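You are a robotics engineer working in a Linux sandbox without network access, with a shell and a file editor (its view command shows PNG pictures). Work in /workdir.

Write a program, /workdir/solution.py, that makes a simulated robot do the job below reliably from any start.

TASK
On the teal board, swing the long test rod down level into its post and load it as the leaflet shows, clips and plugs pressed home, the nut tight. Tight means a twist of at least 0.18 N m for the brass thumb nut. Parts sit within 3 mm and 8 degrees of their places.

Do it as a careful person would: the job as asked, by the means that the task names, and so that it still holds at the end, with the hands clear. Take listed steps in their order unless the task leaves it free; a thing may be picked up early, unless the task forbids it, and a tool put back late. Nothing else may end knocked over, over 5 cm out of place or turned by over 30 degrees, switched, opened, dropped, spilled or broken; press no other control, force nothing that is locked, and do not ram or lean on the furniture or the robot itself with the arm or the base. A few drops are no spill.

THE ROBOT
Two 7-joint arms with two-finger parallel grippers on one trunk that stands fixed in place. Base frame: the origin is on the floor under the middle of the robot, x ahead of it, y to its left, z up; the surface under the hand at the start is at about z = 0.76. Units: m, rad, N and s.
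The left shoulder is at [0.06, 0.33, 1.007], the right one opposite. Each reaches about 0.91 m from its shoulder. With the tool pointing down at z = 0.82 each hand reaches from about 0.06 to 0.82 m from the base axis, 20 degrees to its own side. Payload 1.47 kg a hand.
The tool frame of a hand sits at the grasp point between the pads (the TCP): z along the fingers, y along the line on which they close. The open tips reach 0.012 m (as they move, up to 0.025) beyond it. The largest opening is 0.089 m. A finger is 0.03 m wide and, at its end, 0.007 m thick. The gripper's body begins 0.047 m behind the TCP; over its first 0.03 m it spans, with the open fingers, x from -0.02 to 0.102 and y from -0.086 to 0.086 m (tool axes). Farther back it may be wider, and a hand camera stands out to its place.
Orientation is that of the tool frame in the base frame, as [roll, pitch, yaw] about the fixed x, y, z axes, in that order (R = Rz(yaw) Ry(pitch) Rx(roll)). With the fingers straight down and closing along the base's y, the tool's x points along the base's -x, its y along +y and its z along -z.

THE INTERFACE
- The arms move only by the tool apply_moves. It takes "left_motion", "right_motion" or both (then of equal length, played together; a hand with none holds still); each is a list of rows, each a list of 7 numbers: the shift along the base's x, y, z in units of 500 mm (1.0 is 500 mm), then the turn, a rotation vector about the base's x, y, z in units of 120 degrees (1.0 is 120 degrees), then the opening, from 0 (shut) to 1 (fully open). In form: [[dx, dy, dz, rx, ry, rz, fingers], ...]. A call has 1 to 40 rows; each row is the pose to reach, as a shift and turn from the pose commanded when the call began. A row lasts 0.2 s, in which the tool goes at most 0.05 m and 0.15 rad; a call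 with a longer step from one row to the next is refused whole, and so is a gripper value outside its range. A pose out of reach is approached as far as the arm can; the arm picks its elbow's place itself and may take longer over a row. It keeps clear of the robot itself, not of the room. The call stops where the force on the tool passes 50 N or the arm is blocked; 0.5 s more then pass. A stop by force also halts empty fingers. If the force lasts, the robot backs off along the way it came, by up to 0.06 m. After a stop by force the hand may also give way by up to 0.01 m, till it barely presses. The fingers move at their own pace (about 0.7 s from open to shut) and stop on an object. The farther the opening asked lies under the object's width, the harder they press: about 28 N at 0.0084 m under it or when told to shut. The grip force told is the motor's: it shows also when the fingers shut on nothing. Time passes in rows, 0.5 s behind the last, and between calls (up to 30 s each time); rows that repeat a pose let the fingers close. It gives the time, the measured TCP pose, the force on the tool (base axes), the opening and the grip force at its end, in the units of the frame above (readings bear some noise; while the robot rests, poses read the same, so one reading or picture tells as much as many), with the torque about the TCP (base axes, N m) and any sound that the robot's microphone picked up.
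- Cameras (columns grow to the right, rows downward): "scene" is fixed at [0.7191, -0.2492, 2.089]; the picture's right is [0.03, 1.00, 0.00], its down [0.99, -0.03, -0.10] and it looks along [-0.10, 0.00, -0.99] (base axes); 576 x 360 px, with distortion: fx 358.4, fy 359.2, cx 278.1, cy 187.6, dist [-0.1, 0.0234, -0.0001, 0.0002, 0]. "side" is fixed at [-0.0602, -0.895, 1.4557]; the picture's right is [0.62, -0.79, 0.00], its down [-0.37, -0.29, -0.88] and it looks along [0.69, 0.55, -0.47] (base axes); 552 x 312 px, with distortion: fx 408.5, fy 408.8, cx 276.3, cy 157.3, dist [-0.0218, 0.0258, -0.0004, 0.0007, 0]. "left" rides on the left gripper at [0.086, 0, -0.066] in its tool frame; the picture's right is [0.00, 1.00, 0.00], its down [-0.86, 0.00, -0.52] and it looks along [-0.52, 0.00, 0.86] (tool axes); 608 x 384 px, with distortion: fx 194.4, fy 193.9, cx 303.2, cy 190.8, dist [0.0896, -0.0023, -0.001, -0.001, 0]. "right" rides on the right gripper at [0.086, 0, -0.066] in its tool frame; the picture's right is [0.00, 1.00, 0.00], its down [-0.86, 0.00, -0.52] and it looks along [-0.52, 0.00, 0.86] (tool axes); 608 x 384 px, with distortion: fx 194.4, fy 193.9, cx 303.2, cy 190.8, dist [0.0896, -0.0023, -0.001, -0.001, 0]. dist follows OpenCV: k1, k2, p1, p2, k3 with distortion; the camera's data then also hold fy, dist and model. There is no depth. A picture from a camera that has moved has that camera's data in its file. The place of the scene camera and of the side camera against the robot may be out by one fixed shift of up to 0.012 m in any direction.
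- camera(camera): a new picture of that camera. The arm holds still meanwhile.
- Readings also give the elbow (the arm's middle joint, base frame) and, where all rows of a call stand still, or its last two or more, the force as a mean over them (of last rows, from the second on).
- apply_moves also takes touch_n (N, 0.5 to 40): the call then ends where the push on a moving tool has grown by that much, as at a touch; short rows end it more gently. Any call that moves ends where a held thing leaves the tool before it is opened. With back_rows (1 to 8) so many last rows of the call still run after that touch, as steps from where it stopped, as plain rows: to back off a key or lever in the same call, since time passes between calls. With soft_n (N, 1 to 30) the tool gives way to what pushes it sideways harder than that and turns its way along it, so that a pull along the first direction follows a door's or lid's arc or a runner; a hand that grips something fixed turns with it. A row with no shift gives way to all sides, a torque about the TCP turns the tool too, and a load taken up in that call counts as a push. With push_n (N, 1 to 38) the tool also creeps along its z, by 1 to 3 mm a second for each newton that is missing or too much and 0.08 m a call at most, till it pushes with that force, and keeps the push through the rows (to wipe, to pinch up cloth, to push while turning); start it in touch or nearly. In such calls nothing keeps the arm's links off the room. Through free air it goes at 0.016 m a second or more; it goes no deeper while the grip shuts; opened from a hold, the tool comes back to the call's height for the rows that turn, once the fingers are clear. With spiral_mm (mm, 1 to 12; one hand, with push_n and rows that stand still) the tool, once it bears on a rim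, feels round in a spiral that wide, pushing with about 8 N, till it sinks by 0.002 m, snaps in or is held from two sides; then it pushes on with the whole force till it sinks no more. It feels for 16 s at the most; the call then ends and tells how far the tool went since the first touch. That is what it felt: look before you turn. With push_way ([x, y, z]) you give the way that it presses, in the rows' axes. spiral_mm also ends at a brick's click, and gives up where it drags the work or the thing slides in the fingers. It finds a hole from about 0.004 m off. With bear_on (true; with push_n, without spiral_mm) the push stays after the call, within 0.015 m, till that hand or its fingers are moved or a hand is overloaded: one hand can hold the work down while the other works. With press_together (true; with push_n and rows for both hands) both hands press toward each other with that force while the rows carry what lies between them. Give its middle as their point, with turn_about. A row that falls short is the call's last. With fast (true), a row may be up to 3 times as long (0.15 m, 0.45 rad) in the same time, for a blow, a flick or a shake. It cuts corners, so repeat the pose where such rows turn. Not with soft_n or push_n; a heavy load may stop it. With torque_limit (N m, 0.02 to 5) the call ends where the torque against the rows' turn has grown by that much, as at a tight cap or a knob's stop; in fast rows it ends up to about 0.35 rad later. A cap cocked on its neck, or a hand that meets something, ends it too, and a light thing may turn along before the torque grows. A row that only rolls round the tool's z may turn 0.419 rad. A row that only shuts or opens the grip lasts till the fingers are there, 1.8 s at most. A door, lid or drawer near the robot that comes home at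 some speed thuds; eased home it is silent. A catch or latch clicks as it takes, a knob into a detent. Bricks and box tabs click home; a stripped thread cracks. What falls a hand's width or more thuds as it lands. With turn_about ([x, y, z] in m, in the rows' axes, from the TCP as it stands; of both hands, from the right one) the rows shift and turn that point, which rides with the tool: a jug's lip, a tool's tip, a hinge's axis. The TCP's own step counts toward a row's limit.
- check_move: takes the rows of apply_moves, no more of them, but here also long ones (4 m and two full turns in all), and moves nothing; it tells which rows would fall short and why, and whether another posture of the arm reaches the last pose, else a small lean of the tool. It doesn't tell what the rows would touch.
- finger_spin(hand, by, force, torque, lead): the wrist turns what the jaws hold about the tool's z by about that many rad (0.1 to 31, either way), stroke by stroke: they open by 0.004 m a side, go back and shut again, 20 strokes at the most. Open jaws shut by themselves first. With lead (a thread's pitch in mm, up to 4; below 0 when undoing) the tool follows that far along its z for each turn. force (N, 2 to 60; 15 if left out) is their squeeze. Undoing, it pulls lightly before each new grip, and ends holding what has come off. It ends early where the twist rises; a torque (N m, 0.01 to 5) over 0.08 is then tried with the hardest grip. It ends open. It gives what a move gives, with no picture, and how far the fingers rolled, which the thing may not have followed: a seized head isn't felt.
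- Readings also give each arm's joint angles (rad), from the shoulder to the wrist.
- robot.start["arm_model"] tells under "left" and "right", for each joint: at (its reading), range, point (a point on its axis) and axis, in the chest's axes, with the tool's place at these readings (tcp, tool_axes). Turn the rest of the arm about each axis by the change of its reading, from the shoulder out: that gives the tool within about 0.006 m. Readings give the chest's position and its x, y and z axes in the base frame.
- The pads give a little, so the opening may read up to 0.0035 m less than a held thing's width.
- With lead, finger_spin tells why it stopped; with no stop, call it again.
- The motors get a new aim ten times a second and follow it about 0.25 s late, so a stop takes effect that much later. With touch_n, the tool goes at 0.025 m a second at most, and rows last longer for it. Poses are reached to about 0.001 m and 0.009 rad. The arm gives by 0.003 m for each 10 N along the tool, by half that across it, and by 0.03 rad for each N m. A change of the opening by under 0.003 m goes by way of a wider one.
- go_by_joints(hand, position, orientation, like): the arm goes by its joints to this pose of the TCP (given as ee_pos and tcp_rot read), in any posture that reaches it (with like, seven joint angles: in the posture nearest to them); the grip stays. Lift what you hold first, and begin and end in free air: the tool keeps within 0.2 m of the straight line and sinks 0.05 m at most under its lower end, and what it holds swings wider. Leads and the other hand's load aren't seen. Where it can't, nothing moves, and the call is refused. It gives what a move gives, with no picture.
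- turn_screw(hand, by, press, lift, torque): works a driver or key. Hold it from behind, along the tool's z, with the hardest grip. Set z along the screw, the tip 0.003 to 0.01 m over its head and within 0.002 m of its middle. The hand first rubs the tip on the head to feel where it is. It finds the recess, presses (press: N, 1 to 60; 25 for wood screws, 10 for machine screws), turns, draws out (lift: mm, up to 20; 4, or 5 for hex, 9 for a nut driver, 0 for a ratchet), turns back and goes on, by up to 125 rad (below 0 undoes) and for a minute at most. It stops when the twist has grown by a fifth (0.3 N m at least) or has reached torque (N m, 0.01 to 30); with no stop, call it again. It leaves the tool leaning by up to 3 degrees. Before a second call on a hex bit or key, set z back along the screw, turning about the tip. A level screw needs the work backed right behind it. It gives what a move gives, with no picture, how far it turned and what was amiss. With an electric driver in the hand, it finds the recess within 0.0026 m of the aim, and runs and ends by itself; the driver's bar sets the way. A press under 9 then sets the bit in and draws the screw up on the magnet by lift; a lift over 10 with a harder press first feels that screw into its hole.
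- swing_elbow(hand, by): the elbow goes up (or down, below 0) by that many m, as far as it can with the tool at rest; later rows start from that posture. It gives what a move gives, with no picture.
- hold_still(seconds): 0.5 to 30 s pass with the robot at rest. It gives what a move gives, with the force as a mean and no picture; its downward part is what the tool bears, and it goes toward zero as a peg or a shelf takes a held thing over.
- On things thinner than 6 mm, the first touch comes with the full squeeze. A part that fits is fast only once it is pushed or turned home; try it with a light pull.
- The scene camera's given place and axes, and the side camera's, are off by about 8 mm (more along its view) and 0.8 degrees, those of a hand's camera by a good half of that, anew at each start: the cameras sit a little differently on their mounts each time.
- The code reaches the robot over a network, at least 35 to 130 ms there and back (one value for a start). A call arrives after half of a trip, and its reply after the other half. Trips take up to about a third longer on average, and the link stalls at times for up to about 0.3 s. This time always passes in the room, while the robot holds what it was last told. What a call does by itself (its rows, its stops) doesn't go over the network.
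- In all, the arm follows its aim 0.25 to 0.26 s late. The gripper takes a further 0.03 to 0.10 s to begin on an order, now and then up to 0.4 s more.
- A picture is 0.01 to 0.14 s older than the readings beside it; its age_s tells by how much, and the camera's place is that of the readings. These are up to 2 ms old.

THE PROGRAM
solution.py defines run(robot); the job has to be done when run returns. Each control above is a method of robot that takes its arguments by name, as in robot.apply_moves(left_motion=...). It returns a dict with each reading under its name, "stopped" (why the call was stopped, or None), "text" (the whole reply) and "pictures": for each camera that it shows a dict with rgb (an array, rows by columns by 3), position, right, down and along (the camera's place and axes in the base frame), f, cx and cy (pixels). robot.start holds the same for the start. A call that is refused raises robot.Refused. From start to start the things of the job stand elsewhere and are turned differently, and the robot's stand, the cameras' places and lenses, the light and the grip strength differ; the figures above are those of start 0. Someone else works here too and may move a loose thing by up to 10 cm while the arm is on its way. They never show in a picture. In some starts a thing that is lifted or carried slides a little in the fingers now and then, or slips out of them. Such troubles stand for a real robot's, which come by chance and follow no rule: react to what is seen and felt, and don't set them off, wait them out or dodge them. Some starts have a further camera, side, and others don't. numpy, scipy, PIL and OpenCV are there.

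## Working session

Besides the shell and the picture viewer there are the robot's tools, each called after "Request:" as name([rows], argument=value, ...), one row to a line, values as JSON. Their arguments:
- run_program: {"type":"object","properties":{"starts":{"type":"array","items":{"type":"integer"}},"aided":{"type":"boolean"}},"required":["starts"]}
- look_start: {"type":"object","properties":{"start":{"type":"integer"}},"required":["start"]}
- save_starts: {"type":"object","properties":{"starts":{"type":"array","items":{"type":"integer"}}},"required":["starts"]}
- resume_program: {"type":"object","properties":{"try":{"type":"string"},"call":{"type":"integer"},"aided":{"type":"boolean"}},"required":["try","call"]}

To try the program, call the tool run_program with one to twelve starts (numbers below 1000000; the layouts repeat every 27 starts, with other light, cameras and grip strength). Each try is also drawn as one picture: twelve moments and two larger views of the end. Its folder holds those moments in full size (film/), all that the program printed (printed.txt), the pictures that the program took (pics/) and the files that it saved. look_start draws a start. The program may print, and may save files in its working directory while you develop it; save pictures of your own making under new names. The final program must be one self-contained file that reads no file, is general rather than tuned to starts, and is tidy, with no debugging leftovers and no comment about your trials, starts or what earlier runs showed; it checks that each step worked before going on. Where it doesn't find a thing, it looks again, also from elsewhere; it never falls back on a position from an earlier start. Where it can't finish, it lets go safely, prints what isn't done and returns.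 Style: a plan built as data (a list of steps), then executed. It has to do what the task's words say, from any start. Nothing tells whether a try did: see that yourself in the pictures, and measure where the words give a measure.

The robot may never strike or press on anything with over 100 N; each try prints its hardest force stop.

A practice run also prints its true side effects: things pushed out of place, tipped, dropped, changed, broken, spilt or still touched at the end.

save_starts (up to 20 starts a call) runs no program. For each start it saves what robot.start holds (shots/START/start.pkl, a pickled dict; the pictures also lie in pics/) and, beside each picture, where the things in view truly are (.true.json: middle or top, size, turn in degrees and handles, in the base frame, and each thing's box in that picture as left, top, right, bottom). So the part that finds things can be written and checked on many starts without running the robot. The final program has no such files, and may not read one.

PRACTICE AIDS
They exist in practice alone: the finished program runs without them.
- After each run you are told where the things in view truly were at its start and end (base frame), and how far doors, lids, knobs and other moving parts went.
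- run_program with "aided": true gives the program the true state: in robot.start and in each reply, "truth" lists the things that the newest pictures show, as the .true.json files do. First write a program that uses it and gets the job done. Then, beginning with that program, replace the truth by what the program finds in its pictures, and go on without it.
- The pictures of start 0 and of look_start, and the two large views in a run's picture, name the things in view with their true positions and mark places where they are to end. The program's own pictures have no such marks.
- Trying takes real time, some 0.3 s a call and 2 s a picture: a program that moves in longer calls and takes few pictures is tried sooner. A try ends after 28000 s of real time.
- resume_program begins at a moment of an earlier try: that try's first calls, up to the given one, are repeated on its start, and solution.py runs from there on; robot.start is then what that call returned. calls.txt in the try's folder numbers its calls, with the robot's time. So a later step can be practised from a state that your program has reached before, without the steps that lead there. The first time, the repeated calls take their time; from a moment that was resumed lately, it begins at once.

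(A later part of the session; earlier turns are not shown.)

Request:
run_program(starts=[3], aided=true)

```text
start 3: the program ran to its end; ended at 21 s after 26 calls; force stops 0; side effects: none; picture: runs/003_start3/film.png
truly, at the start (base frame, m): large test weight middle [0.451, 0.316, 0.778], turned -99.0 degrees; medium test weight middle [0.292, 0.244, 0.772], turned 30.0 degrees; small test weight middle [0.335, 0.333, 0.777], turned -71.0 degrees; forked rest post middle [0.475, -0.24, 0.814], turned -90.0 degrees; weight saddle middle [0.319, 0.037, 0.807], turned 128.0 degrees; brass thumb nut middle [0.334, -0.319, 0.772], turned 179.0 degrees; clip-on bubble level middle [0.287, -0.213, 0.774], turned 90.0 degrees; power link plug middle [0.587, -0.119, 0.779], turned 124.0 degrees; long test rod middle [0.465, -0.03, 0.977], turned to 54.8 degrees (shut 0.0, open 55.0); torque stand middle [0.48, 0.02, 0.882], turned -90.0 degrees; torque test kit board middle [0.445, 0.02, 0.775], turned -90.0 degrees; red motor switch middle [0.638, -0.21, 0.878], turned to 12.0 degrees (shut -12.0, open 12.0); black switch box middle [0.638, -0.21, 0.865], turned -90.0 degrees; red battery lead middle [0.693, -0.05, 0.88]; red crocodile clip middle [0.759, -0.078, 0.963], turned -85.0 degrees; torque test leaflet middle [0.732, 0.321, 0.893], turned -94.0 degrees
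truly, at the end (base frame, m): large test weight middle [0.451, 0.316, 0.778], turned -99.0 degrees; medium test weight middle [0.292, 0.244, 0.772], turned 30.0 degrees; small test weight middle [0.335, 0.333, 0.777], turned -71.0 degrees; forked rest post middle [0.475, -0.24, 0.814], turned -90.0 degrees; weight saddle middle [0.319, 0.037, 0.807], turned 128.0 degrees; brass thumb nut middle [0.334, -0.319, 0.772], turned 179.0 degrees; clip-on bubble level middle [0.287, -0.213, 0.774], turned 90.0 degrees; power link plug middle [0.587, -0.119, 0.779], turned 124.0 degrees; long test rod middle [0.465, -0.03, 0.977], turned to 54.8 degrees (shut 0.0, open 55.0); torque test leaflet middle [0.732, 0.321, 0.893], turned -94.0 degrees; red battery lead middle [0.693, -0.05, 0.88]; torque test kit board middle [0.445, 0.02, 0.775], turned -90.0 degrees; torque stand middle [0.48, 0.02, 0.882], turned -90.0 degrees; grey usb cable middle [0.84, -0.011, 0.801]; red crocodile clip middle [0.759, -0.078, 0.963], turned -85.0 degrees; lead battery middle [0.793, -0.081, 0.908], turned -85.0 degrees
truly, parts that move: long test rod turns from 0 (shut) to 55 (open) degrees: 54.8 at the start, 54.8 to 54.8 on the way, 54.8 at the end; red motor switch turns from -12 (shut) to 12 (open) degrees: 12 at the start, 12 to 12 on the way, 12 at the end
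 -0.098, 0.857], [0.638, -0.171, 0.863]], 'top_z': 0.963}, {'name': 'red crocodile clip', 'centre': [0.759, -0.078, 0.963], 'size': [0.044, 0.012, 0.01], 'yaw': -85.0, 'tilt': 0, 'foot_top_z': [0.958, 0.968]}, {'name': 'torque test leaflet', 'centre': [0.732, 0.321, 0.893], 'size': [0.42, 0.193, 0.265], 'yaw': -94.0, 'tilt': 0, 'foot_top_z': [0.76, 1.025]}]
time: 1.6
left_ee_pos: [0.5241, 0.3341, 0.998]
left_tcp_rot: [3.139, 0.619, 3.075]
left_wrist_force: [-0.1, 0.4, 0.2]
left_ft_torque: [0.03, -0.06, 0.0]
left_opening: 0.0887
left_finger_force: 0.1
left_joint angles: [0.742, -0.517, -0.782, 2.553, -0.712, 0.419, -2.712]
left_elbow: [0.0004, 0.4339, 1.2802]
right_ee_pos: [0.3831, -0.08, 1.0985]
right_tcp_rot: [-3.142, 0.0, 3.142]
right_wrist_force: [0.3, -0.5, 0.1]
right_ft_torque: [0.0, -0.01, -0.02]
right_opening: 0.0887
right_finger_force: 0.1
right_joint angles: [0.74, -0.232, -0.072, 1.908, -0.016, 1.466, -2.468]
right_elbow: [0.0502, -0.3438, 1.3056]
left joints allow a turn about the tool's z of: [0.698, -6.283]
chest position: [0.0003, 0.0, 1.0071]
chest axes: [[1.0, 0.0001, 0.0], [-0.0001, 1.0, 0.0], [0.0, 0.0, 1.0]]
{'stopped': <class 'NoneType'>, 'text': <class 'str'>, 'time': <class 'float'>, 'left_ee_pos': <class 'list'>, 'left_tcp_rot': <class 'list'>, 'left_wrist_force': <class 'list'>, 'left_ft_torque': <class 'list'>, 'left_opening': <class 'float'>, 'left_finger_force': <class 'float'>, 'left_joint angles': <class 'list'>, 'left_elbow': <class 'list'>, 'right_ee_pos': <class 'list'>, 'right_tcp_rot': <class 'list'>, 'right_wrist_force': <class 'list'>, 'right_ft_torque': <class 'list'>, 'right_opening': <class 'float'>, 'right_finger_force': <class 'float'>, 'right_joint angles': <class 'list'>, 'right_elbow': <class 'list'>, "left joints allow a turn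 about the tool's z of": <class 'list'>, 'chest position': <class 'list'>, 'chest axes': <class 'list'>, 'truth': <class 'list'>, 'pictures': <class 'dict'>} dict_keys([])
0 0 [-0.00107271 -0.00221453 -0.00183594]
0 1 [ 7.10205262e-04  4.13619019e-05 -4.43593671e-03]
0 2 [ 0.00049312  0.00059726 -0.00273594]
0 3 [-0.00012397  0.00185316  0.00156406]
1 0 [-0.00036961 -0.00537004  0.0011293 ]
1 1 [-0.00048669 -0.00141415 -0.0023707 ]
1 2 [-0.00180378  0.00094175 -0.0020707 ]
1 3 [-2.32086790e-03  9.76473334e-05 -3.70696809e-04]
2 0 [ 0.00014561 -0.00171861 -0.00221361]
2 1 [-0.00397148 -0.00086272 -0.00011361]
2 2 [-0.00428857 -0.00030682 -0.00141361]
2 3 [-0.00310565 -0.00095092 -0.00081361]
```

```bash
cd /workdir; ls runs/003_start3 runs/003_start3/*/ | head -70; cat runs/003_start3/calls.txt | head -5
```

```text
runs/003_start3:
all.pkl
calls.txt
film
film.png
leaf00.pkl
leaf01.pkl
leaf02.pkl
leaf03.pkl
leaf10.pkl
leaf11.pkl
leaf12.pkl
leaf13.pkl
leaf20.pkl
leaf21.pkl
leaf22.pkl
leaf23.pkl
pics
printed.txt
solution.py

runs/003_start3/film/:
00_0s.png
01_0s.png
02_5s.png
03_5s.png
04_5s.png
05_11s.png
06_11s.png
07_17s.png
08_17s.png
09_17s.png
10_21s.png
11_21s.png

runs/003_start3/pics/:
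000_left.json
000_left.png
000_right.json
000_right.png
000_scene.json
000_scene.png
000_side.json
000_side.png
002_left.json
002_left.png
004_left.json
004_left.png
007_left.json
007_left.png
009_left.json
009_left.png
011_left.json
011_left.png
013_left.json
013_left.png
016_left.json
016_left.png
018_left.json
018_left.png
020_left.json
020_left.png
023_left.json
023_left.png
025_left.json
025_left.png
027_left.json
027_left.png
029_left.json
029_left.png
1 1.6 s apply_moves
2 1.6 s camera
3 3.4 s apply_moves
4 3.4 s camera
5 5.3 s apply_moves
```

```bash
cd /workdir; cat > dev/mont.py <<'E'
import pickle, cv2, numpy as np
def load(f): return pickle.load(open(f,'rb'))
def bgr(pic): return np.ascontiguousarray(pic['rgb'][...,::-1])
def grid(ims,cols):
    h=max(i.shape[0] for i in ims); w=max(i.shape[1] for i in ims)
    ims=[cv2.copyMakeBorder(i,0,h-i.shape[0]+2,0,w-i.shape[1]+2,cv2.BORDER_CONSTANT) for i in ims]
    while len(ims)%cols: ims.append(np.zeros_like(ims[0]))
    return np.vstack([np.hstack(ims[i:i+cols]) for i in range(0,len(ims),cols)])
E
python3 - <<'E'
import sys; sys.path.insert(0,'dev')
from mont import *
ims=[]
for i in range(3):
    for j in range(4):
        im=bgr(load(f'runs/003_start3/leaf{i}{j}.pkl')['pic'])[::-1,::-1]
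        ims.append(cv2.resize(im[112:292,204:404],None,fx=2.2,fy=2.2,interpolation=cv2.INTER_CUBIC))
cv2.imwrite('view/leaf.png',grid(ims,4))
E
```

```text
(no output)
```

View /workdir/view/leaf.png

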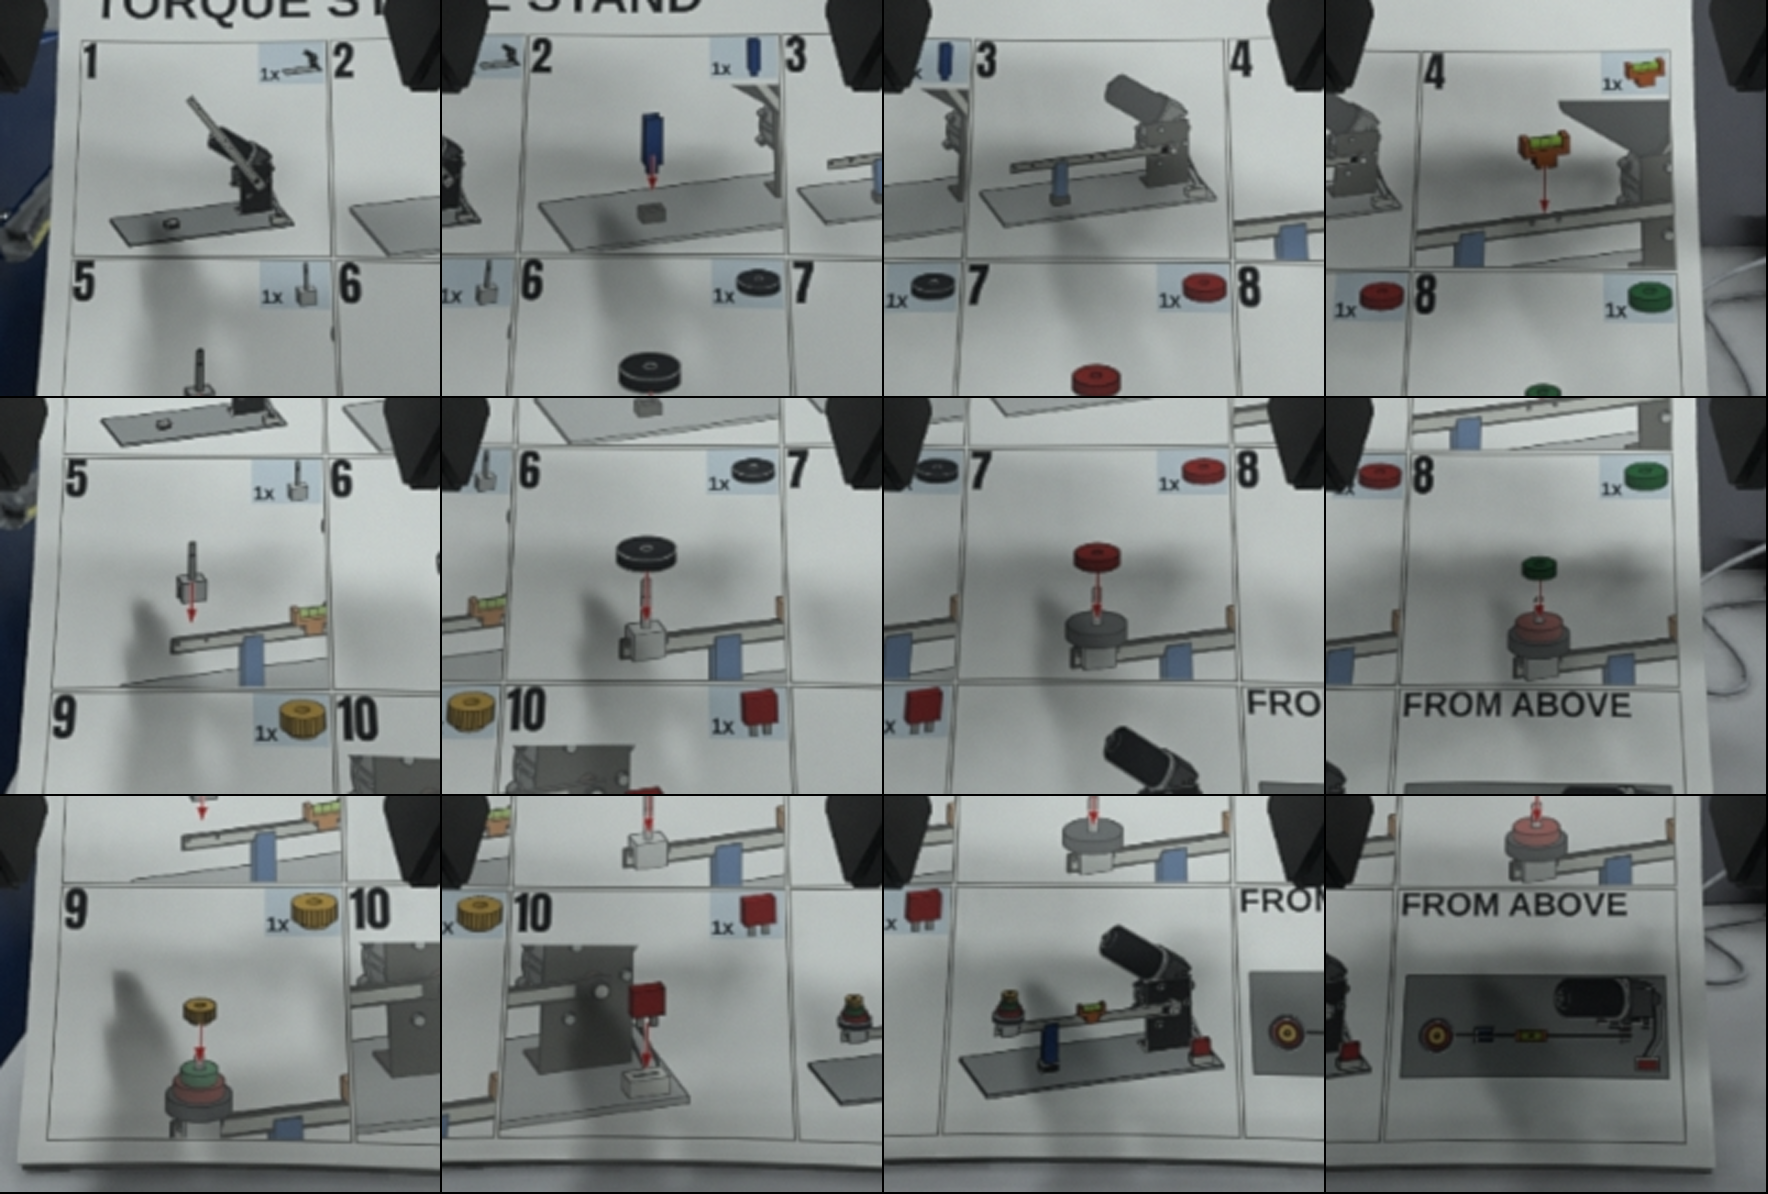

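```bash
cd /workdir
python3 - <<'E'
import sys,json,glob; sys.path.insert(0,'dev')
from mont import *
ims=[]
for s in [5,6,8,11,16,19,22,24,25,28,31,37]:
    d=load(f'shots/{s}/start.pkl'); pic=d['pictures']['scene']
    T={t['name']:t for t in json.load(open(f'shots/{s}/pics/000_scene.true.json'))['things']}
    c=np.array(T['torque stand']['centre'])-[.035,0,0]
    ys,xs=np.meshgrid(np.arange(.56,-.5,-.0018),np.arange(.42,-.22,-.0018))
    P=np.stack([xs+c[0],ys+c[1],0*xs+.772],-1).reshape(-1,3)
    Rc=np.array([pic['right'],pic['down'],pic['along']])
    Q=(P-pic['position'])@Rc.T
    uv=cv2.projectPoints(Q,np.zeros(3),np.zeros(3),np.array([[pic['f'],0,pic['cx']],[0,pic['fy'],pic['cy']],[0,0,1]]),pic['dist'])[0].reshape(*xs.shape,2).astype(np.float32)
    im=cv2.remap(bgr(pic),uv,None,cv2.INTER_CUBIC)
    cv2.putText(im,str(s),(5,20),0,.7,(0,255,255),2); ims.append(im)
cv2.imwrite('view/a.png',grid(ims,3))
for s in range(0,40,3):
    d=load(f'shots/{s}/start.pkl'); print(s,[(c,p['rgb'].shape[:2],p['f']) for c,p in d['pictures'].items()],d['pictures']['scene']['position'],d['pictures']['left']['dist'][:2],d['left_ee_pos'],d['right_ee_pos'])
E
```

```text
0 [('scene', (360, 576), 358.4), ('right', (384, 608), 194.4), ('left', (384, 608), 194.4), ('side', (312, 552), 408.5)] [ 0.7191 -0.2492  2.089 ] [ 0.0896 -0.0023] [0.3347, 0.2031, 1.1617] [0.3597, -0.1545, 1.1886]
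3 [('scene', (360, 576), 308.5), ('right', (384, 608), 194.4), ('left', (384, 608), 194.4), ('side', (312, 552), 365.5)] [ 0.7574 -0.0274  2.0718] [ 0.0896 -0.0023] [0.401, 0.2314, 1.1092] [0.3832, -0.0801, 1.0985]
6 [('scene', (360, 576), 312.5), ('right', (384, 608), 194.4), ('left', (384, 608), 194.4), ('side', (312, 552), 380.0)] [ 0.6254 -0.2765  2.0738] [ 0.0896 -0.0023] [0.3749, 0.1134, 1.1083] [0.3421, -0.1903, 1.113]
9 [('scene', (360, 576), 321.9), ('right', (384, 608), 194.4), ('left', (384, 608), 194.4), ('side', (312, 552), 408.5)] [ 0.5851 -0.2975  2.0665] [ 0.0896 -0.0023] [0.3306, 0.2099, 1.1855] [0.3176, -0.0406, 1.1608]
12 [('scene', (360, 576), 315.1), ('right', (384, 608), 194.4), ('left', (384, 608), 194.4), ('side', (312, 552), 320.8)] [0.7875 0.1662 2.0278] [ 0.0896 -0.0023] [0.3347, 0.2034, 1.1746] [0.3787, -0.0992, 1.1149]
15 [('scene', (360, 576), 418.6), ('right', (384, 608), 194.4), ('left', (384, 608), 194.4), ('side', (312, 552), 408.5)] [ 0.0846 -0.3381  2.013 ] [ 0.0896 -0.0023] [0.3922, 0.3922, 1.1653] [0.3192, -0.0283, 1.1421]
18 [('scene', (360, 576), 351.8), ('right', (384, 608), 194.4), ('left', (384, 608), 194.4), ('side', (312, 552), 407.8)] [ 0.564  -0.1347  2.1003] [ 0.0896 -0.0023] [0.3999, 0.2332, 1.1352] [0.3618, -0.15, 1.0914]
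21 [('scene', (360, 576), 395.3), ('right', (384, 608), 194.4), ('left', (384, 608), 194.4), ('side', (312, 552), 408.5)] [ 0.6923 -0.2051  2.0947] [ 0.0896 -0.0023] [0.3793, 0.0968, 1.1526] [0.3463, -0.1825, 1.1576]
24 [('scene', (360, 576), 316.0), ('right', (384, 608), 194.4), ('left', (384, 608), 194.4), ('side', (312, 552), 406.4)] [ 0.3465 -0.1548  2.0653] [ 0.0896 -0.0023] [0.3677, 0.1353, 1.1329] [0.3555, -0.1646, 1.1389]
27 [('scene', (360, 576), 353.1), ('right', (384, 608), 194.4), ('left', (384, 608), 194.4), ('side', (312, 552), 408.5)] [ 0.1161 -0.1673  2.0248] [ 0.0896 -0.0023] [0.4097, 0.2156, 1.1673] [0.3663, -0.1382, 1.1127]
30 [('scene', (360, 576), 380.1), ('right', (384, 608), 194.4), ('left', (384, 608), 194.4), ('side', (312, 552), 360.4)] [ 0.7914 -0.0155  2.0606] [ 0.0896 -0.0023] [0.3699, 0.2781, 1.1191] [0.386, -0.0653, 1.1762]
33 [('scene', (360, 576), 386.3), ('right', (384, 608), 194.4), ('left', (384, 608), 194.4), ('side', (312, 552), 379.9)] [ 0.1422 -0.2444  2.0225] [ 0.0896 -0.0023] [0.3523, 0.1712, 1.1062] [0.3611, -0.1517, 1.0865]
36 [('scene', (360, 576), 399.3), ('right', (384, 608), 194.4), ('left', (384, 608), 194.4), ('side', (312, 552), 408.5)] [ 0.5776 -0.1212  2.1011] [ 0.0896 -0.0023] [0.3836, 0.259, 1.1083] [0.3192, -0.0261, 1.1745]
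39 [('scene', (360, 576), 284.0), ('right', (384, 608), 194.4), ('left', (384, 608), 194.4), ('side', (312, 552), 408.5)] [ 0.539  -0.383   2.0665] [ 0.0896 -0.0023] [0.3831, 0.2597, 1.1233] [0.3866, -0.063, 1.1454]
```

View /workdir/view/a.png

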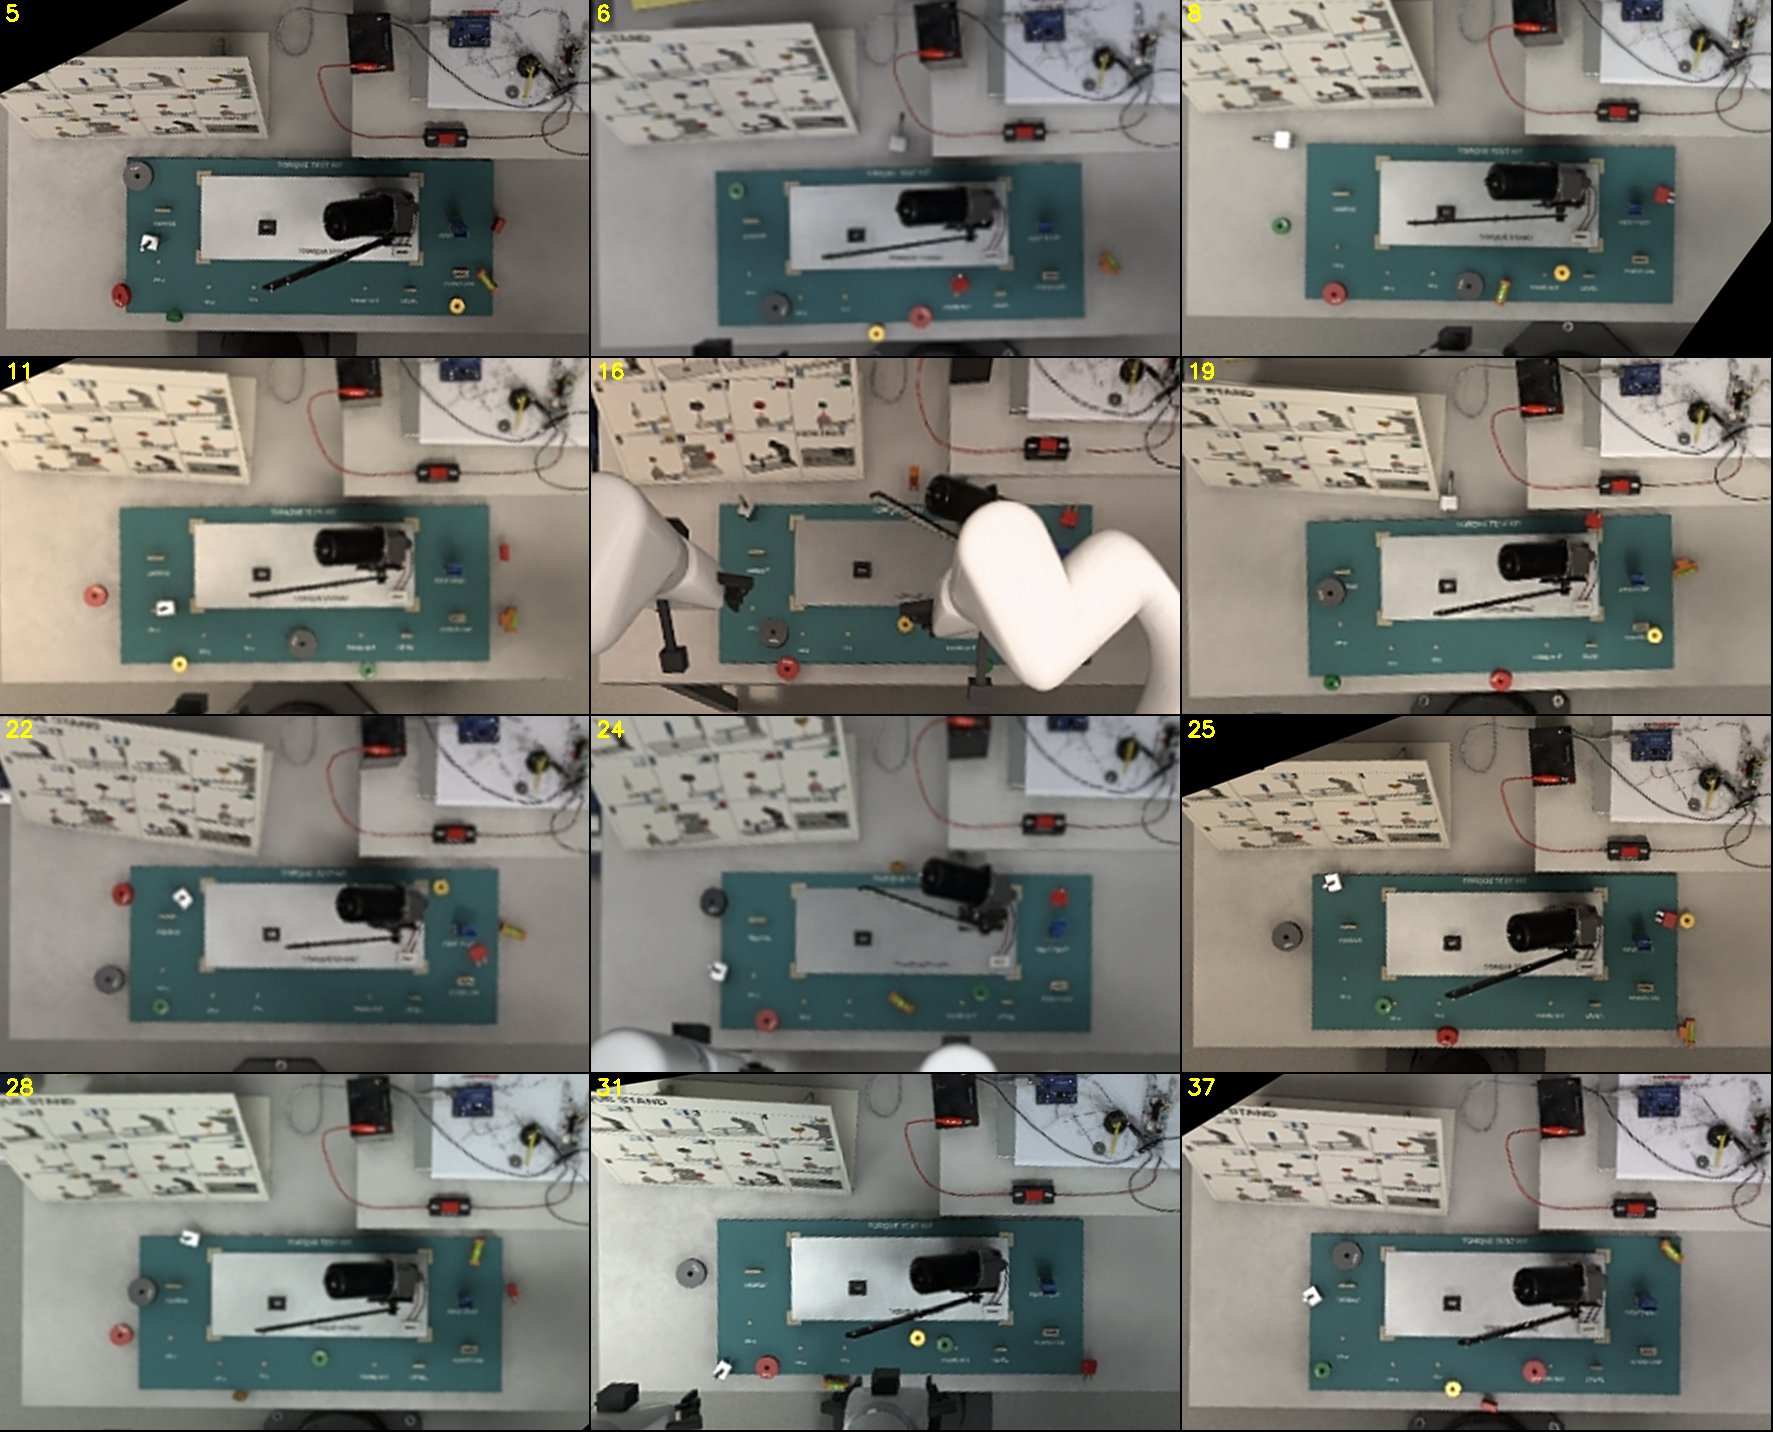

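```bash
cd /workdir
cat > dev/lib1.py <<'E'
import numpy as np, cv2, pickle, time
from scipy.spatial.transform import Rotation as Rot

CAM_P = np.array([0.086, 0, -0.066])
CAM_ALONG = np.array([-0.5183, 0, 0.8552])
R0 = np.diag([-1.0, 1.0, -1.0])
def unit(v):
    v = np.asarray(v, float); return v / np.linalg.norm(v)
def rz(a): return Rot.from_euler('z', a, degrees=True).as_matrix()
def ry(a): return Rot.from_euler('y', a, degrees=True).as_matrix()
def att(yaw, tilt): return rz(yaw) @ ry(tilt) @ R0     # tilt>0: camera up, tilt<0: camera down

class Arm:
    def __init__(s, robot, side):
        s.robot, s.side = robot, side
        s.last = robot.start
        s.p, s.R = s.meas(); s.yaw = 0.0; s.tilt = 0.0
        s.g = 1.0
    def meas(s):
        return np.array(s.last[s.side + '_ee_pos']), Rot.from_euler('xyz', s.last[s.side + '_tcp_rot']).as_matrix()
    def move(s, p=None, yaw=None, tilt=None, g=None, step=0.045, turn=7.5, hold=0, **kw):
        p = s.p if p is None else np.asarray(p, float)
        yaw = s.yaw if yaw is None else yaw; tilt = s.tilt if tilt is None else tilt
        g = s.g if g is None else g
        while True:
            d = p - s.p
            n = max(1, int(np.ceil(np.linalg.norm(d) / step)), int(np.ceil(np.hypot(yaw - s.yaw, tilt - s.tilt) / turn)))
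            m = min(n, 20)
            Rs = att(s.yaw, s.tilt)
            rows = []
            for i in range(m):
                f = (i + 1) / n
                w = Rot.from_matrix(att(s.yaw + f * (yaw - s.yaw), s.tilt + f * (tilt - s.tilt)) @ Rs.T).as_rotvec()
                rows.append([float(x) for x in list(d * f / 0.5) + list(w / np.radians(120)) + [g]])
            if m == n: rows += [rows[-1]] * hold
            s.last = s.robot.apply_moves(**{s.side + '_motion': rows}, **kw)
            s.g = g
            if s.last['stopped']:
                s.p, s.R = s.meas(); print('stopped', s.last['stopped']); return s.last
            f = m / n
            s.p = s.p + d * f; s.yaw += f * (yaw - s.yaw); s.tilt += f * (tilt - s.tilt)
            if m == n:
                e = np.linalg.norm(s.meas()[0] - p)
                if e > 0.002: print('err', s.side, p, yaw, tilt, s.meas()[0] - p, s.last[s.side + '_joint angles'])
                return s.last
    def look_p(s, target, dist, yaw, tilt, off=0):
        R = att(yaw, tilt)
        return np.asarray(target) - R @ (ry(off) @ CAM_ALONG * dist + CAM_P)
    def snap(s, name):
        r = s.robot.camera(camera=s.side)
        pic = r['pictures'][s.side]
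        pickle.dump({'pic': pic, 'pose': s.meas(), 'side': s.side, 'open': s.last[s.side + '_opening'], 'q': s.last[s.side + '_joint angles'], 'truth': r.get('truth')}, open(name + '.pkl', 'wb'))
        return pic
E
cat > dev/ex2.py <<'E'
def run(robot):
    L, R = Arm(robot, 'left'), Arm(robot, 'right')
    T = {t['name']: np.array(t['centre']) for t in robot.start['truth']}
    B = T['torque stand'] * [1, 1, 0] - [0.035, 0, 0]
    L.move([0.28, 0.45, 1.15], 30)
    R.move([0.28, -0.3, 1.15])
    print(robot.check_move(right_motion=[[0, 0, 0, 0, 0, 0.6, 1]]))
    print(robot.check_move(right_motion=[[0.5, 0.9, -0.7, 0, 0, 0, 1]])['text'])
    def views(A, name, tgt, specs, safe=0.97):
        for k, (dist, yaw, tilt, off) in enumerate(specs):
            p = A.look_p(tgt, dist, yaw, tilt, off)
            A.move([A.p[0], A.p[1], max(A.p[2], safe)])
            A.move([p[0], p[1], max(p[2], safe)], yaw, tilt)
            A.move(p, hold=4)
            A.snap(f'{name}{k}')
    views(R, 'Rov', B + [-0.04, -0.2, 0.772], [(0.3, -20, 20, 0), (0.3, -90, 20, 0)], 1.0)
    views(R, 'Rov2', B + [-0.1, -0.22, 0.772], [(0.3, -180, 30, 0), (0.3, -270, 30, 0)], 1.0)
    views(R, 'plug', T['power link plug'], [(0.085, -270, -10, 20), (0.085, -180, -10, 20), (0.085, -90, -10, 20), (0.085, -20, 0, 30)], 0.9)
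    views(R, 'nut', T['brass thumb nut'], [(0.085, -20, 0, 30), (0.085, -80, -10, 10)], 0.9)
    views(R, 'level', T['clip-on bubble level'], [(0.085, -5, -10, 10), (0.075, -90, -10, 20), (0.085, -45, 0, 30)], 0.92)
    views(R, 'sock', B + [-0.02, -0.17, 0.79], [(0.09, -70, 0, 20), (0.14, -10, -10, -10)], 0.92)
    views(R, 'post', T['forked rest post'] + [0, 0, 0.02], [(0.15, -10, -25, 0), (0.11, -80, 0, 20)], 0.95)
    views(R, 'motor', B + [0.04, -0.1, 0.88], [(0.25, -5, -30, 0)], 0.95)
    R.move([0.28, -0.3, 1.05], -20, 0); R.move([0.25, -0.45, 1.1], -40, 0)
    views(L, 'Lov', B + [-0.04, 0.2, 0.772], [(0.3, 20, 20, 0), (0.3, 90, 20, 0)], 1.0)
    views(L, 'Lov2', B + [-0.1, 0.25, 0.772], [(0.3, 180, 30, 0), (0.3, 270, 30, 0)], 1.0)
    views(L, 'saddle', T['weight saddle'], [(0.085, 270, -10, 20), (0.085, 180, -10, 20), (0.085, 90, -10, 20), (0.085, 20, 0, 30), (0.1, 20, -20, 0)], 0.9)
    views(L, 'large', T['large test weight'], [(0.085, 20, 0, 30), (0.085, 80, -10, 10)], 0.9)
    views(L, 'medium', T['medium test weight'], [(0.085, 20, 0, 30), (0.085, 80, -10, 10)], 0.9)
    views(L, 'small', T['small test weight'], [(0.085, 20, 0, 30), (0.085, 80, -10, 10)], 0.9)
    L.move([0.33, 0.22, 0.95], 0, 0)
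    views(L, 'psock', B + [0.02, 0.07, 0.785], [(0.16, -20, -15, -5)], 0.92)
    views(L, 'rod', B + [0.02, -0.03, 1.02], [(0.2, 0, -50, 0)], 0.95)
E
cat dev/lib1.py dev/ex2.py > solution.py
```

```text
(no output)
```

Request:
run_program(starts=[15], aided=true)

```text
start 15: the program ran to its end; ended at 198 s after 147 calls; force stops 2, the hardest at 50 N; side effects: none; picture: runs/004_start15/film.png
truly, at the start (base frame, m): large test weight middle [0.342, 0.283, 0.778], turned 35.0 degrees; medium test weight middle [0.363, 0.182, 0.777], turned 19.0 degrees; small test weight middle [0.325, 0.101, 0.777], turned 6.0 degrees; forked rest post middle [0.475, -0.29, 0.814], turned -90.0 degrees; weight saddle middle [0.408, 0.368, 0.771], turned 0.0 degrees; brass thumb nut middle [0.311, -0.163, 0.779], turned 64.0 degrees; clip-on bubble level middle [0.359, 0.026, 0.786], turned -3.0 degrees; power link plug middle [0.333, -0.288, 0.778], turned -115.0 degrees; long test rod middle [0.465, -0.08, 0.977], turned to 54.8 degrees (shut 0.0, open 55.0); torque stand middle [0.48, -0.03, 0.882], turned -90.0 degrees; torque test kit board middle [0.445, -0.03, 0.775], turned -90.0 degrees
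truly, at the end (base frame, m): large test weight middle [0.342, 0.283, 0.778], turned 35.0 degrees; medium test weight middle [0.363, 0.182, 0.777], turned 19.0 degrees; small test weight middle [0.325, 0.101, 0.777], turned 6.0 degrees; forked rest post middle [0.475, -0.29, 0.814], turned -90.0 degrees; weight saddle middle [0.408, 0.368, 0.771], turned 0.0 degrees; brass thumb nut middle [0.365, -0.09, 0.779], turned 61.0 degrees; clip-on bubble level middle [0.363, 0.028, 0.787], turned -7.0 degrees; power link plug middle [0.333, -0.288, 0.778], turned -115.0 degrees; long test rod middle [0.464, -0.258, 1.006], turned to 100.0 degrees (shut 0.0, open 55.0); torque stand middle [0.383, -0.107, 0.899], turned -55.0 degrees; torque test kit board middle [0.445, -0.03, 0.775], turned -90.0 degrees; red battery lead middle [0.693, -0.1, 0.88]; red motor switch middle [0.638, -0.261, 0.878], turned to 12.0 degrees (shut -12.0, open 12.0); red crocodile clip middle [0.759, -0.128, 0.963], turned -85.0 degrees; black switch box middle [0.638, -0.26, 0.865], turned -90.0 degrees; lead battery middle [0.793, -0.131, 0.908], turned -85.0 degrees
truly, parts that move: long test rod turns from 0 (shut) to 55 (open) degrees: 54.8 at the start, 45.8 to 100 on the way, 100 at the end; red motor switch turns from -12 (shut) to 12 (open) degrees: 12 at the start, 12 to 12 on the way, 12 at the end; yellow pointer turns from 0 (shut) to 140 (open) degrees: 97 at the start, 97 to 97 on the way, 97 at the end
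 [0.44211537 0.21079564 0.9       ] 20 0 [ 0.05848463 -0.01339564  0.0166    ] [-0.634, -0.136, 1.288, 2.632, 1.286, -0.346, -1.25]
err left [0.44211537 0.21079564 0.79598087] 20.0 0.0 [ 0.05838463 -0.01379564  0.01661913] [-0.379, 0.632, 1.011, 2.635, 0.867, -1.031, -1.164]
err left [0.44211537 0.21079564 0.9       ] 20.0 0.0 [ 0.05798463 -0.01259564  0.0171    ] [-0.66, -0.202, 1.293, 2.67, 1.152, -0.293, -1.096]
err left [0.37204685 0.23330725 0.9       ] 80 -10 [ 0.05865315 -0.01340725  0.0182    ] [-0.883, -1.503, 1.504, 2.443, 0.632, 1.026, 0.525]
err left [0.37204685 0.23330725 0.79962843] 80.0 -10.0 [ 0.05995315 -0.01280725  0.01727157] [-0.925, -1.477, 1.791, 2.447, 0.74, 0.862, 0.682]
err left [0.37204685 0.23330725 0.9       ] 80.0 -10.0 [ 0.05965315 -0.01290725  0.0181    ] [-0.881, -1.442, 1.51, 2.449, 0.578, 0.991, 0.567]
err left [0.40411537 0.12979564 0.9       ] 20 0 [ 0.05898463 -0.01339564  0.017     ] [-0.644, -0.578, 1.445, 2.712, 0.768, -0.045, -0.405]
err left [0.40411537 0.12979564 0.79598087] 20.0 0.0 [ 0.05888463 -0.01329564  0.01671913] [-1.384, -0.525, 2.215, 2.724, 0.538, -0.45, -0.11]
err left [0.40411537 0.12979564 0.9       ] 20.0 0.0 [ 0.05938463 -0.01469564  0.0164    ] [-0.66, -0.59, 1.464, 2.7, 0.803, -0.033, -0.426]
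err left [0.33404685 0.15230725 0.9       ] 80 -10 [ 0.05835315 -0.01300725  0.0175    ] [-0.763, -1.134, 1.56, 2.313, 0.213, 1.1, 0.972]
err left [0.33404685 0.15230725 0.79962843] 80.0 -10.0 [ 0.05885315 -0.01340725  0.01627157] [-0.874, -1.187, 1.827, 2.325, 0.335, 0.948, 1.084]
err left [0.33 0.22 0.95] 0 0 [ 0.0585 -0.0138  0.0167] [0.565, -0.92, -0.456, 3.058, -0.918, 0.234, 0.033]
err left [0.33 0.22 0.95] 0.0 0.0 [ 0.0587 -0.0137  0.0169] [0.564, -0.92, -0.452, 3.058, -0.92, 0.234, 0.037]
err left [0.44190757 0.04840496 0.92      ] -20 -15 [ 0.05899243 -0.01390496  0.017     ] [-0.286, 0.187, 0.876, 2.665, 0.024, -0.677, -0.833]
err left [0.44190757 0.04840496 0.84372431] -20.0 -15.0 [ 0.05839243 -0.01290496  0.01677569] [-0.101, 0.536, 0.717, 2.62, 0.106, -0.939, -1.068]
err left [0.44190757 0.04840496 0.95      ] -20.0 -15.0 [ 0.05799243 -0.01180496  0.0162    ] [-0.372, 0.03, 0.897, 2.665, -0.164, -0.581, -0.602]
err left [ 0.37318306 -0.06        1.07399007] 0 -50 [ 0.05981694 -0.013       0.01780993] [0.51, 0.506, 0.827, 2.194, 0.885, -1.569, -1.508]
err left [ 0.37318306 -0.06        1.07399007] 0.0 -50.0 [ 0.05931694 -0.0132      0.01770993] [0.511, 0.508, 0.827, 2.194, 0.883, -1.571, -1.506]
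```

```bash
cd /workdir; head -c 5000 runs/004_start15/printed.txt
```

```text
{'stopped': None, 'text': 'every row is in reach', 'every row is in reach': '', 'truth': [{'name': 'large test weight', 'centre': [0.342, 0.283, 0.778], 'size': [0.05, 0.05, 0.012], 'yaw': 35.0, 'tilt': 0, 'foot_top_z': [0.772, 0.784]}, {'name': 'medium test weight', 'centre': [0.363, 0.182, 0.777], 'size': [0.039, 0.039, 0.011], 'yaw': 19.0, 'tilt': 0, 'foot_top_z': [0.772, 0.783]}, {'name': 'small test weight', 'centre': [0.325, 0.101, 0.777], 'size': [0.029, 0.029, 0.01], 'yaw': 6.0, 'tilt': 0, 'foot_top_z': [0.772, 0.782]}, {'name': 'forked rest post', 'centre': [0.475, -0.29, 0.814], 'size': [0.022, 0.018, 0.081], 'yaw': -90.0, 'tilt': 0, 'foot_top_z': [0.773, 0.854]}, {'name': 'weight saddle', 'centre': [0.408, 0.368, 0.771], 'size': [0.028, 0.022, 0.069], 'yaw': 0.0, 'tilt': 90, 'foot_top_z': [0.76, 0.782]}, {'name': 'brass thumb nut', 'centre': [0.311, -0.163, 0.779], 'size': [0.025, 0.025, 0.014], 'yaw': 64.0, 'tilt': 0, 'foot_top_z': [0.772, 0.786]}, {'name': 'clip-on bubble level', 'centre': [0.359, 0.026, 0.786], 'size': [0.044, 0.016, 0.029], 'yaw': -3.0, 'tilt': 0, 'foot_top_z': [0.772, 0.801]}, {'name': 'power link plug', 'centre': [0.333, -0.288, 0.778], 'size': [0.028, 0.013, 0.036], 'yaw': -115.0, 'tilt': 90, 'foot_top_z': [0.772, 0.785]}, {'name': 'long test rod', 'centre': [0.465, -0.08, 0.977], 'handles': [[0.465, -0.058, 1.008]], 'moves': 'turns', 'axis': [1.0, 0.0, 0.0], 'pivot': [0.465, -0.165, 0.857], 'now': 54.8, 'shut_open': [0.0, 55.0]}, {'name': 'torque stand', 'centre': [0.48, -0.03, 0.882], 'size': [0.39, 0.15, 0.219], 'yaw': -90.0, 'tilt': 0, 'foot_top_z': [0.772, 0.991]}], 'pictures': {}}
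every row is in reach
err right [ 0.41853331 -0.03353331  0.92      ] -45 0 [-0.00223331 -0.00016669 -0.0012    ] [0.075, 0.033, 0.625, 2.157, -0.031, 0.948, -1.637]
err right [ 0.41853331 -0.03353331  0.92      ] -45.0 0.0 [-0.00273331  0.00063331  0.0004    ] [0.072, 0.035, 0.632, 2.149, -0.031, 0.96, -1.635]
err right [ 0.44842522 -0.26436027  0.92      ] -70 0 [-0.00232522  0.00366027  0.004     ] [-0.215, -0.234, 0.382, 2.403, 0.093, 0.941, -1.831]
stopped stopped in row 2 (right hand): the force on the tool passed its limit at 50 N (the readings are from after the stop); the commanded pose is now the measured one
err right [ 0.4122161  -0.19774585  0.92      ] -10 -10 [ 0.0038839  -0.00285415 -0.0002    ] [0.086, -0.405, 0.286, 2.63, 0.093, 0.698, -2.684]
err right [ 0.4122161  -0.19774585  0.82762628] -10.0 -10.0 [0.0042839  0.00094585 0.00167372] [0.047, -0.161, 0.339, 2.737, -0.014, 0.344, -2.588]
err right [ 0.4122161  -0.19774585  0.95      ] -10.0 -10.0 [ 4.08390485e-03 -2.55414734e-03  1.00000000e-04] [0.075, -0.454, 0.286, 2.573, 0.103, 0.801, -2.704]
err right [ 0.45644711 -0.28672863  0.95      ] -10 -25 [0.00375289 0.00532863 0.0025    ] [-0.009, -0.496, 0.157, 2.728, -0.01, 0.443, -2.85]
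stopped stopped in row 3 (right hand): the force on the tool passed its limit at 50 N (the readings are from after the stop); the commanded pose is now the measured one
err right [ 0.4639 -0.2738  0.95  ] -10.0 -25.0 [ 0.0018 -0.0023 -0.0017] [0.012, -0.473, 0.145, 2.74, -0.012, 0.382, -2.843]
err right [ 0.48621764 -0.35361841  0.95      ] -80 0 [ 0.00388236 -0.00318159  0.0002    ] [-0.321, -0.182, 0.265, 2.306, 0.012, 0.918, -1.848]
err right [ 0.48621764 -0.35361841  0.87589836] -80.0 0.0 [ 0.00178236 -0.01048159  0.00050164] [-0.325, -0.068, 0.255, 2.424, -0.014, 0.686, -1.812]
err right [ 0.48621764 -0.35361841  0.95      ] -80.0 0.0 [ 1.68235837e-03 -6.88159294e-03 -1.00000000e-04] [-0.307, -0.188, 0.239, 2.316, 0.023, 0.913, -1.847]
err right [ 0.37378776 -0.12027019  0.98621105] -5 -30 [ 0.00121224 -0.00632981  0.00068895] [0.236, -0.745, 0.469, 2.77, -0.012, 0.567, -2.417]
err right [ 0.37378776 -0.12027019  0.98621105] -5.0 -30.0 [ 0.00151224 -0.00632981  0.00098895] [0.236, -0.744, 0.468, 2.768, -0.012, 0.567, -2.417]
err right [ 0.28 -0.3   1.05] -20 0 [ 0.0012 -0.0064  0.0004] [0.155, -0.997, -0.068, 2.562, 0.0, 1.487, -2.697]
err right [ 0.25 -0.45  1.1 ] -40 0 [ 1.1e-03 -5.9e-03  1.0e-04] [-0.047, -0.972, -0.323, 2.36, -0.206, 1.642, -2.733]
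err left [0.405      0.16987612 0.97483481] 90.0 20.0 [-0.0008      0.00122388  0.01746519] [-1.934, -1.728, 0.782, 1.976, 1.347, 2.707, 3.058]
err left [0.405      0.16987612 1.        ] 90.0 20.0 [-0.0017      0.00032388  0.0124    ] [-1.946, -1.674, 0.761, 1.927, 1.312, 2.714, 3.058]
err left [0.30990011 0.22       1.        ] 180 30 [ 0.09339989 -0.0498      0.0122    ] [-1.944, -1.674, 0.761, 1.929, 1.312, 2.714, 3.058]
err left [0.30990011 0.22       0.9717748 ] 180.0 30.0 [ 0.09319989 -0.0493      0.0122252 ] [-1.934, -1.758, 0.782, 1.997, 1.365, 2.714, 3.056]
err left [0.30990011 0.22       1.        ] 180.0 30.0 [ 0.09359989 -0.0492      0.0122    ] [-1.953, -1.681, 0.756, 1.927, 1.314, 2.721, 3.053]
err left [0.345      0.18490011 1.        ] 270 30 [ 0.0582     -0.01420011  0.0123    ] [-1.951, -1.681, 0.756, 1.929, 1.314, 2.
```

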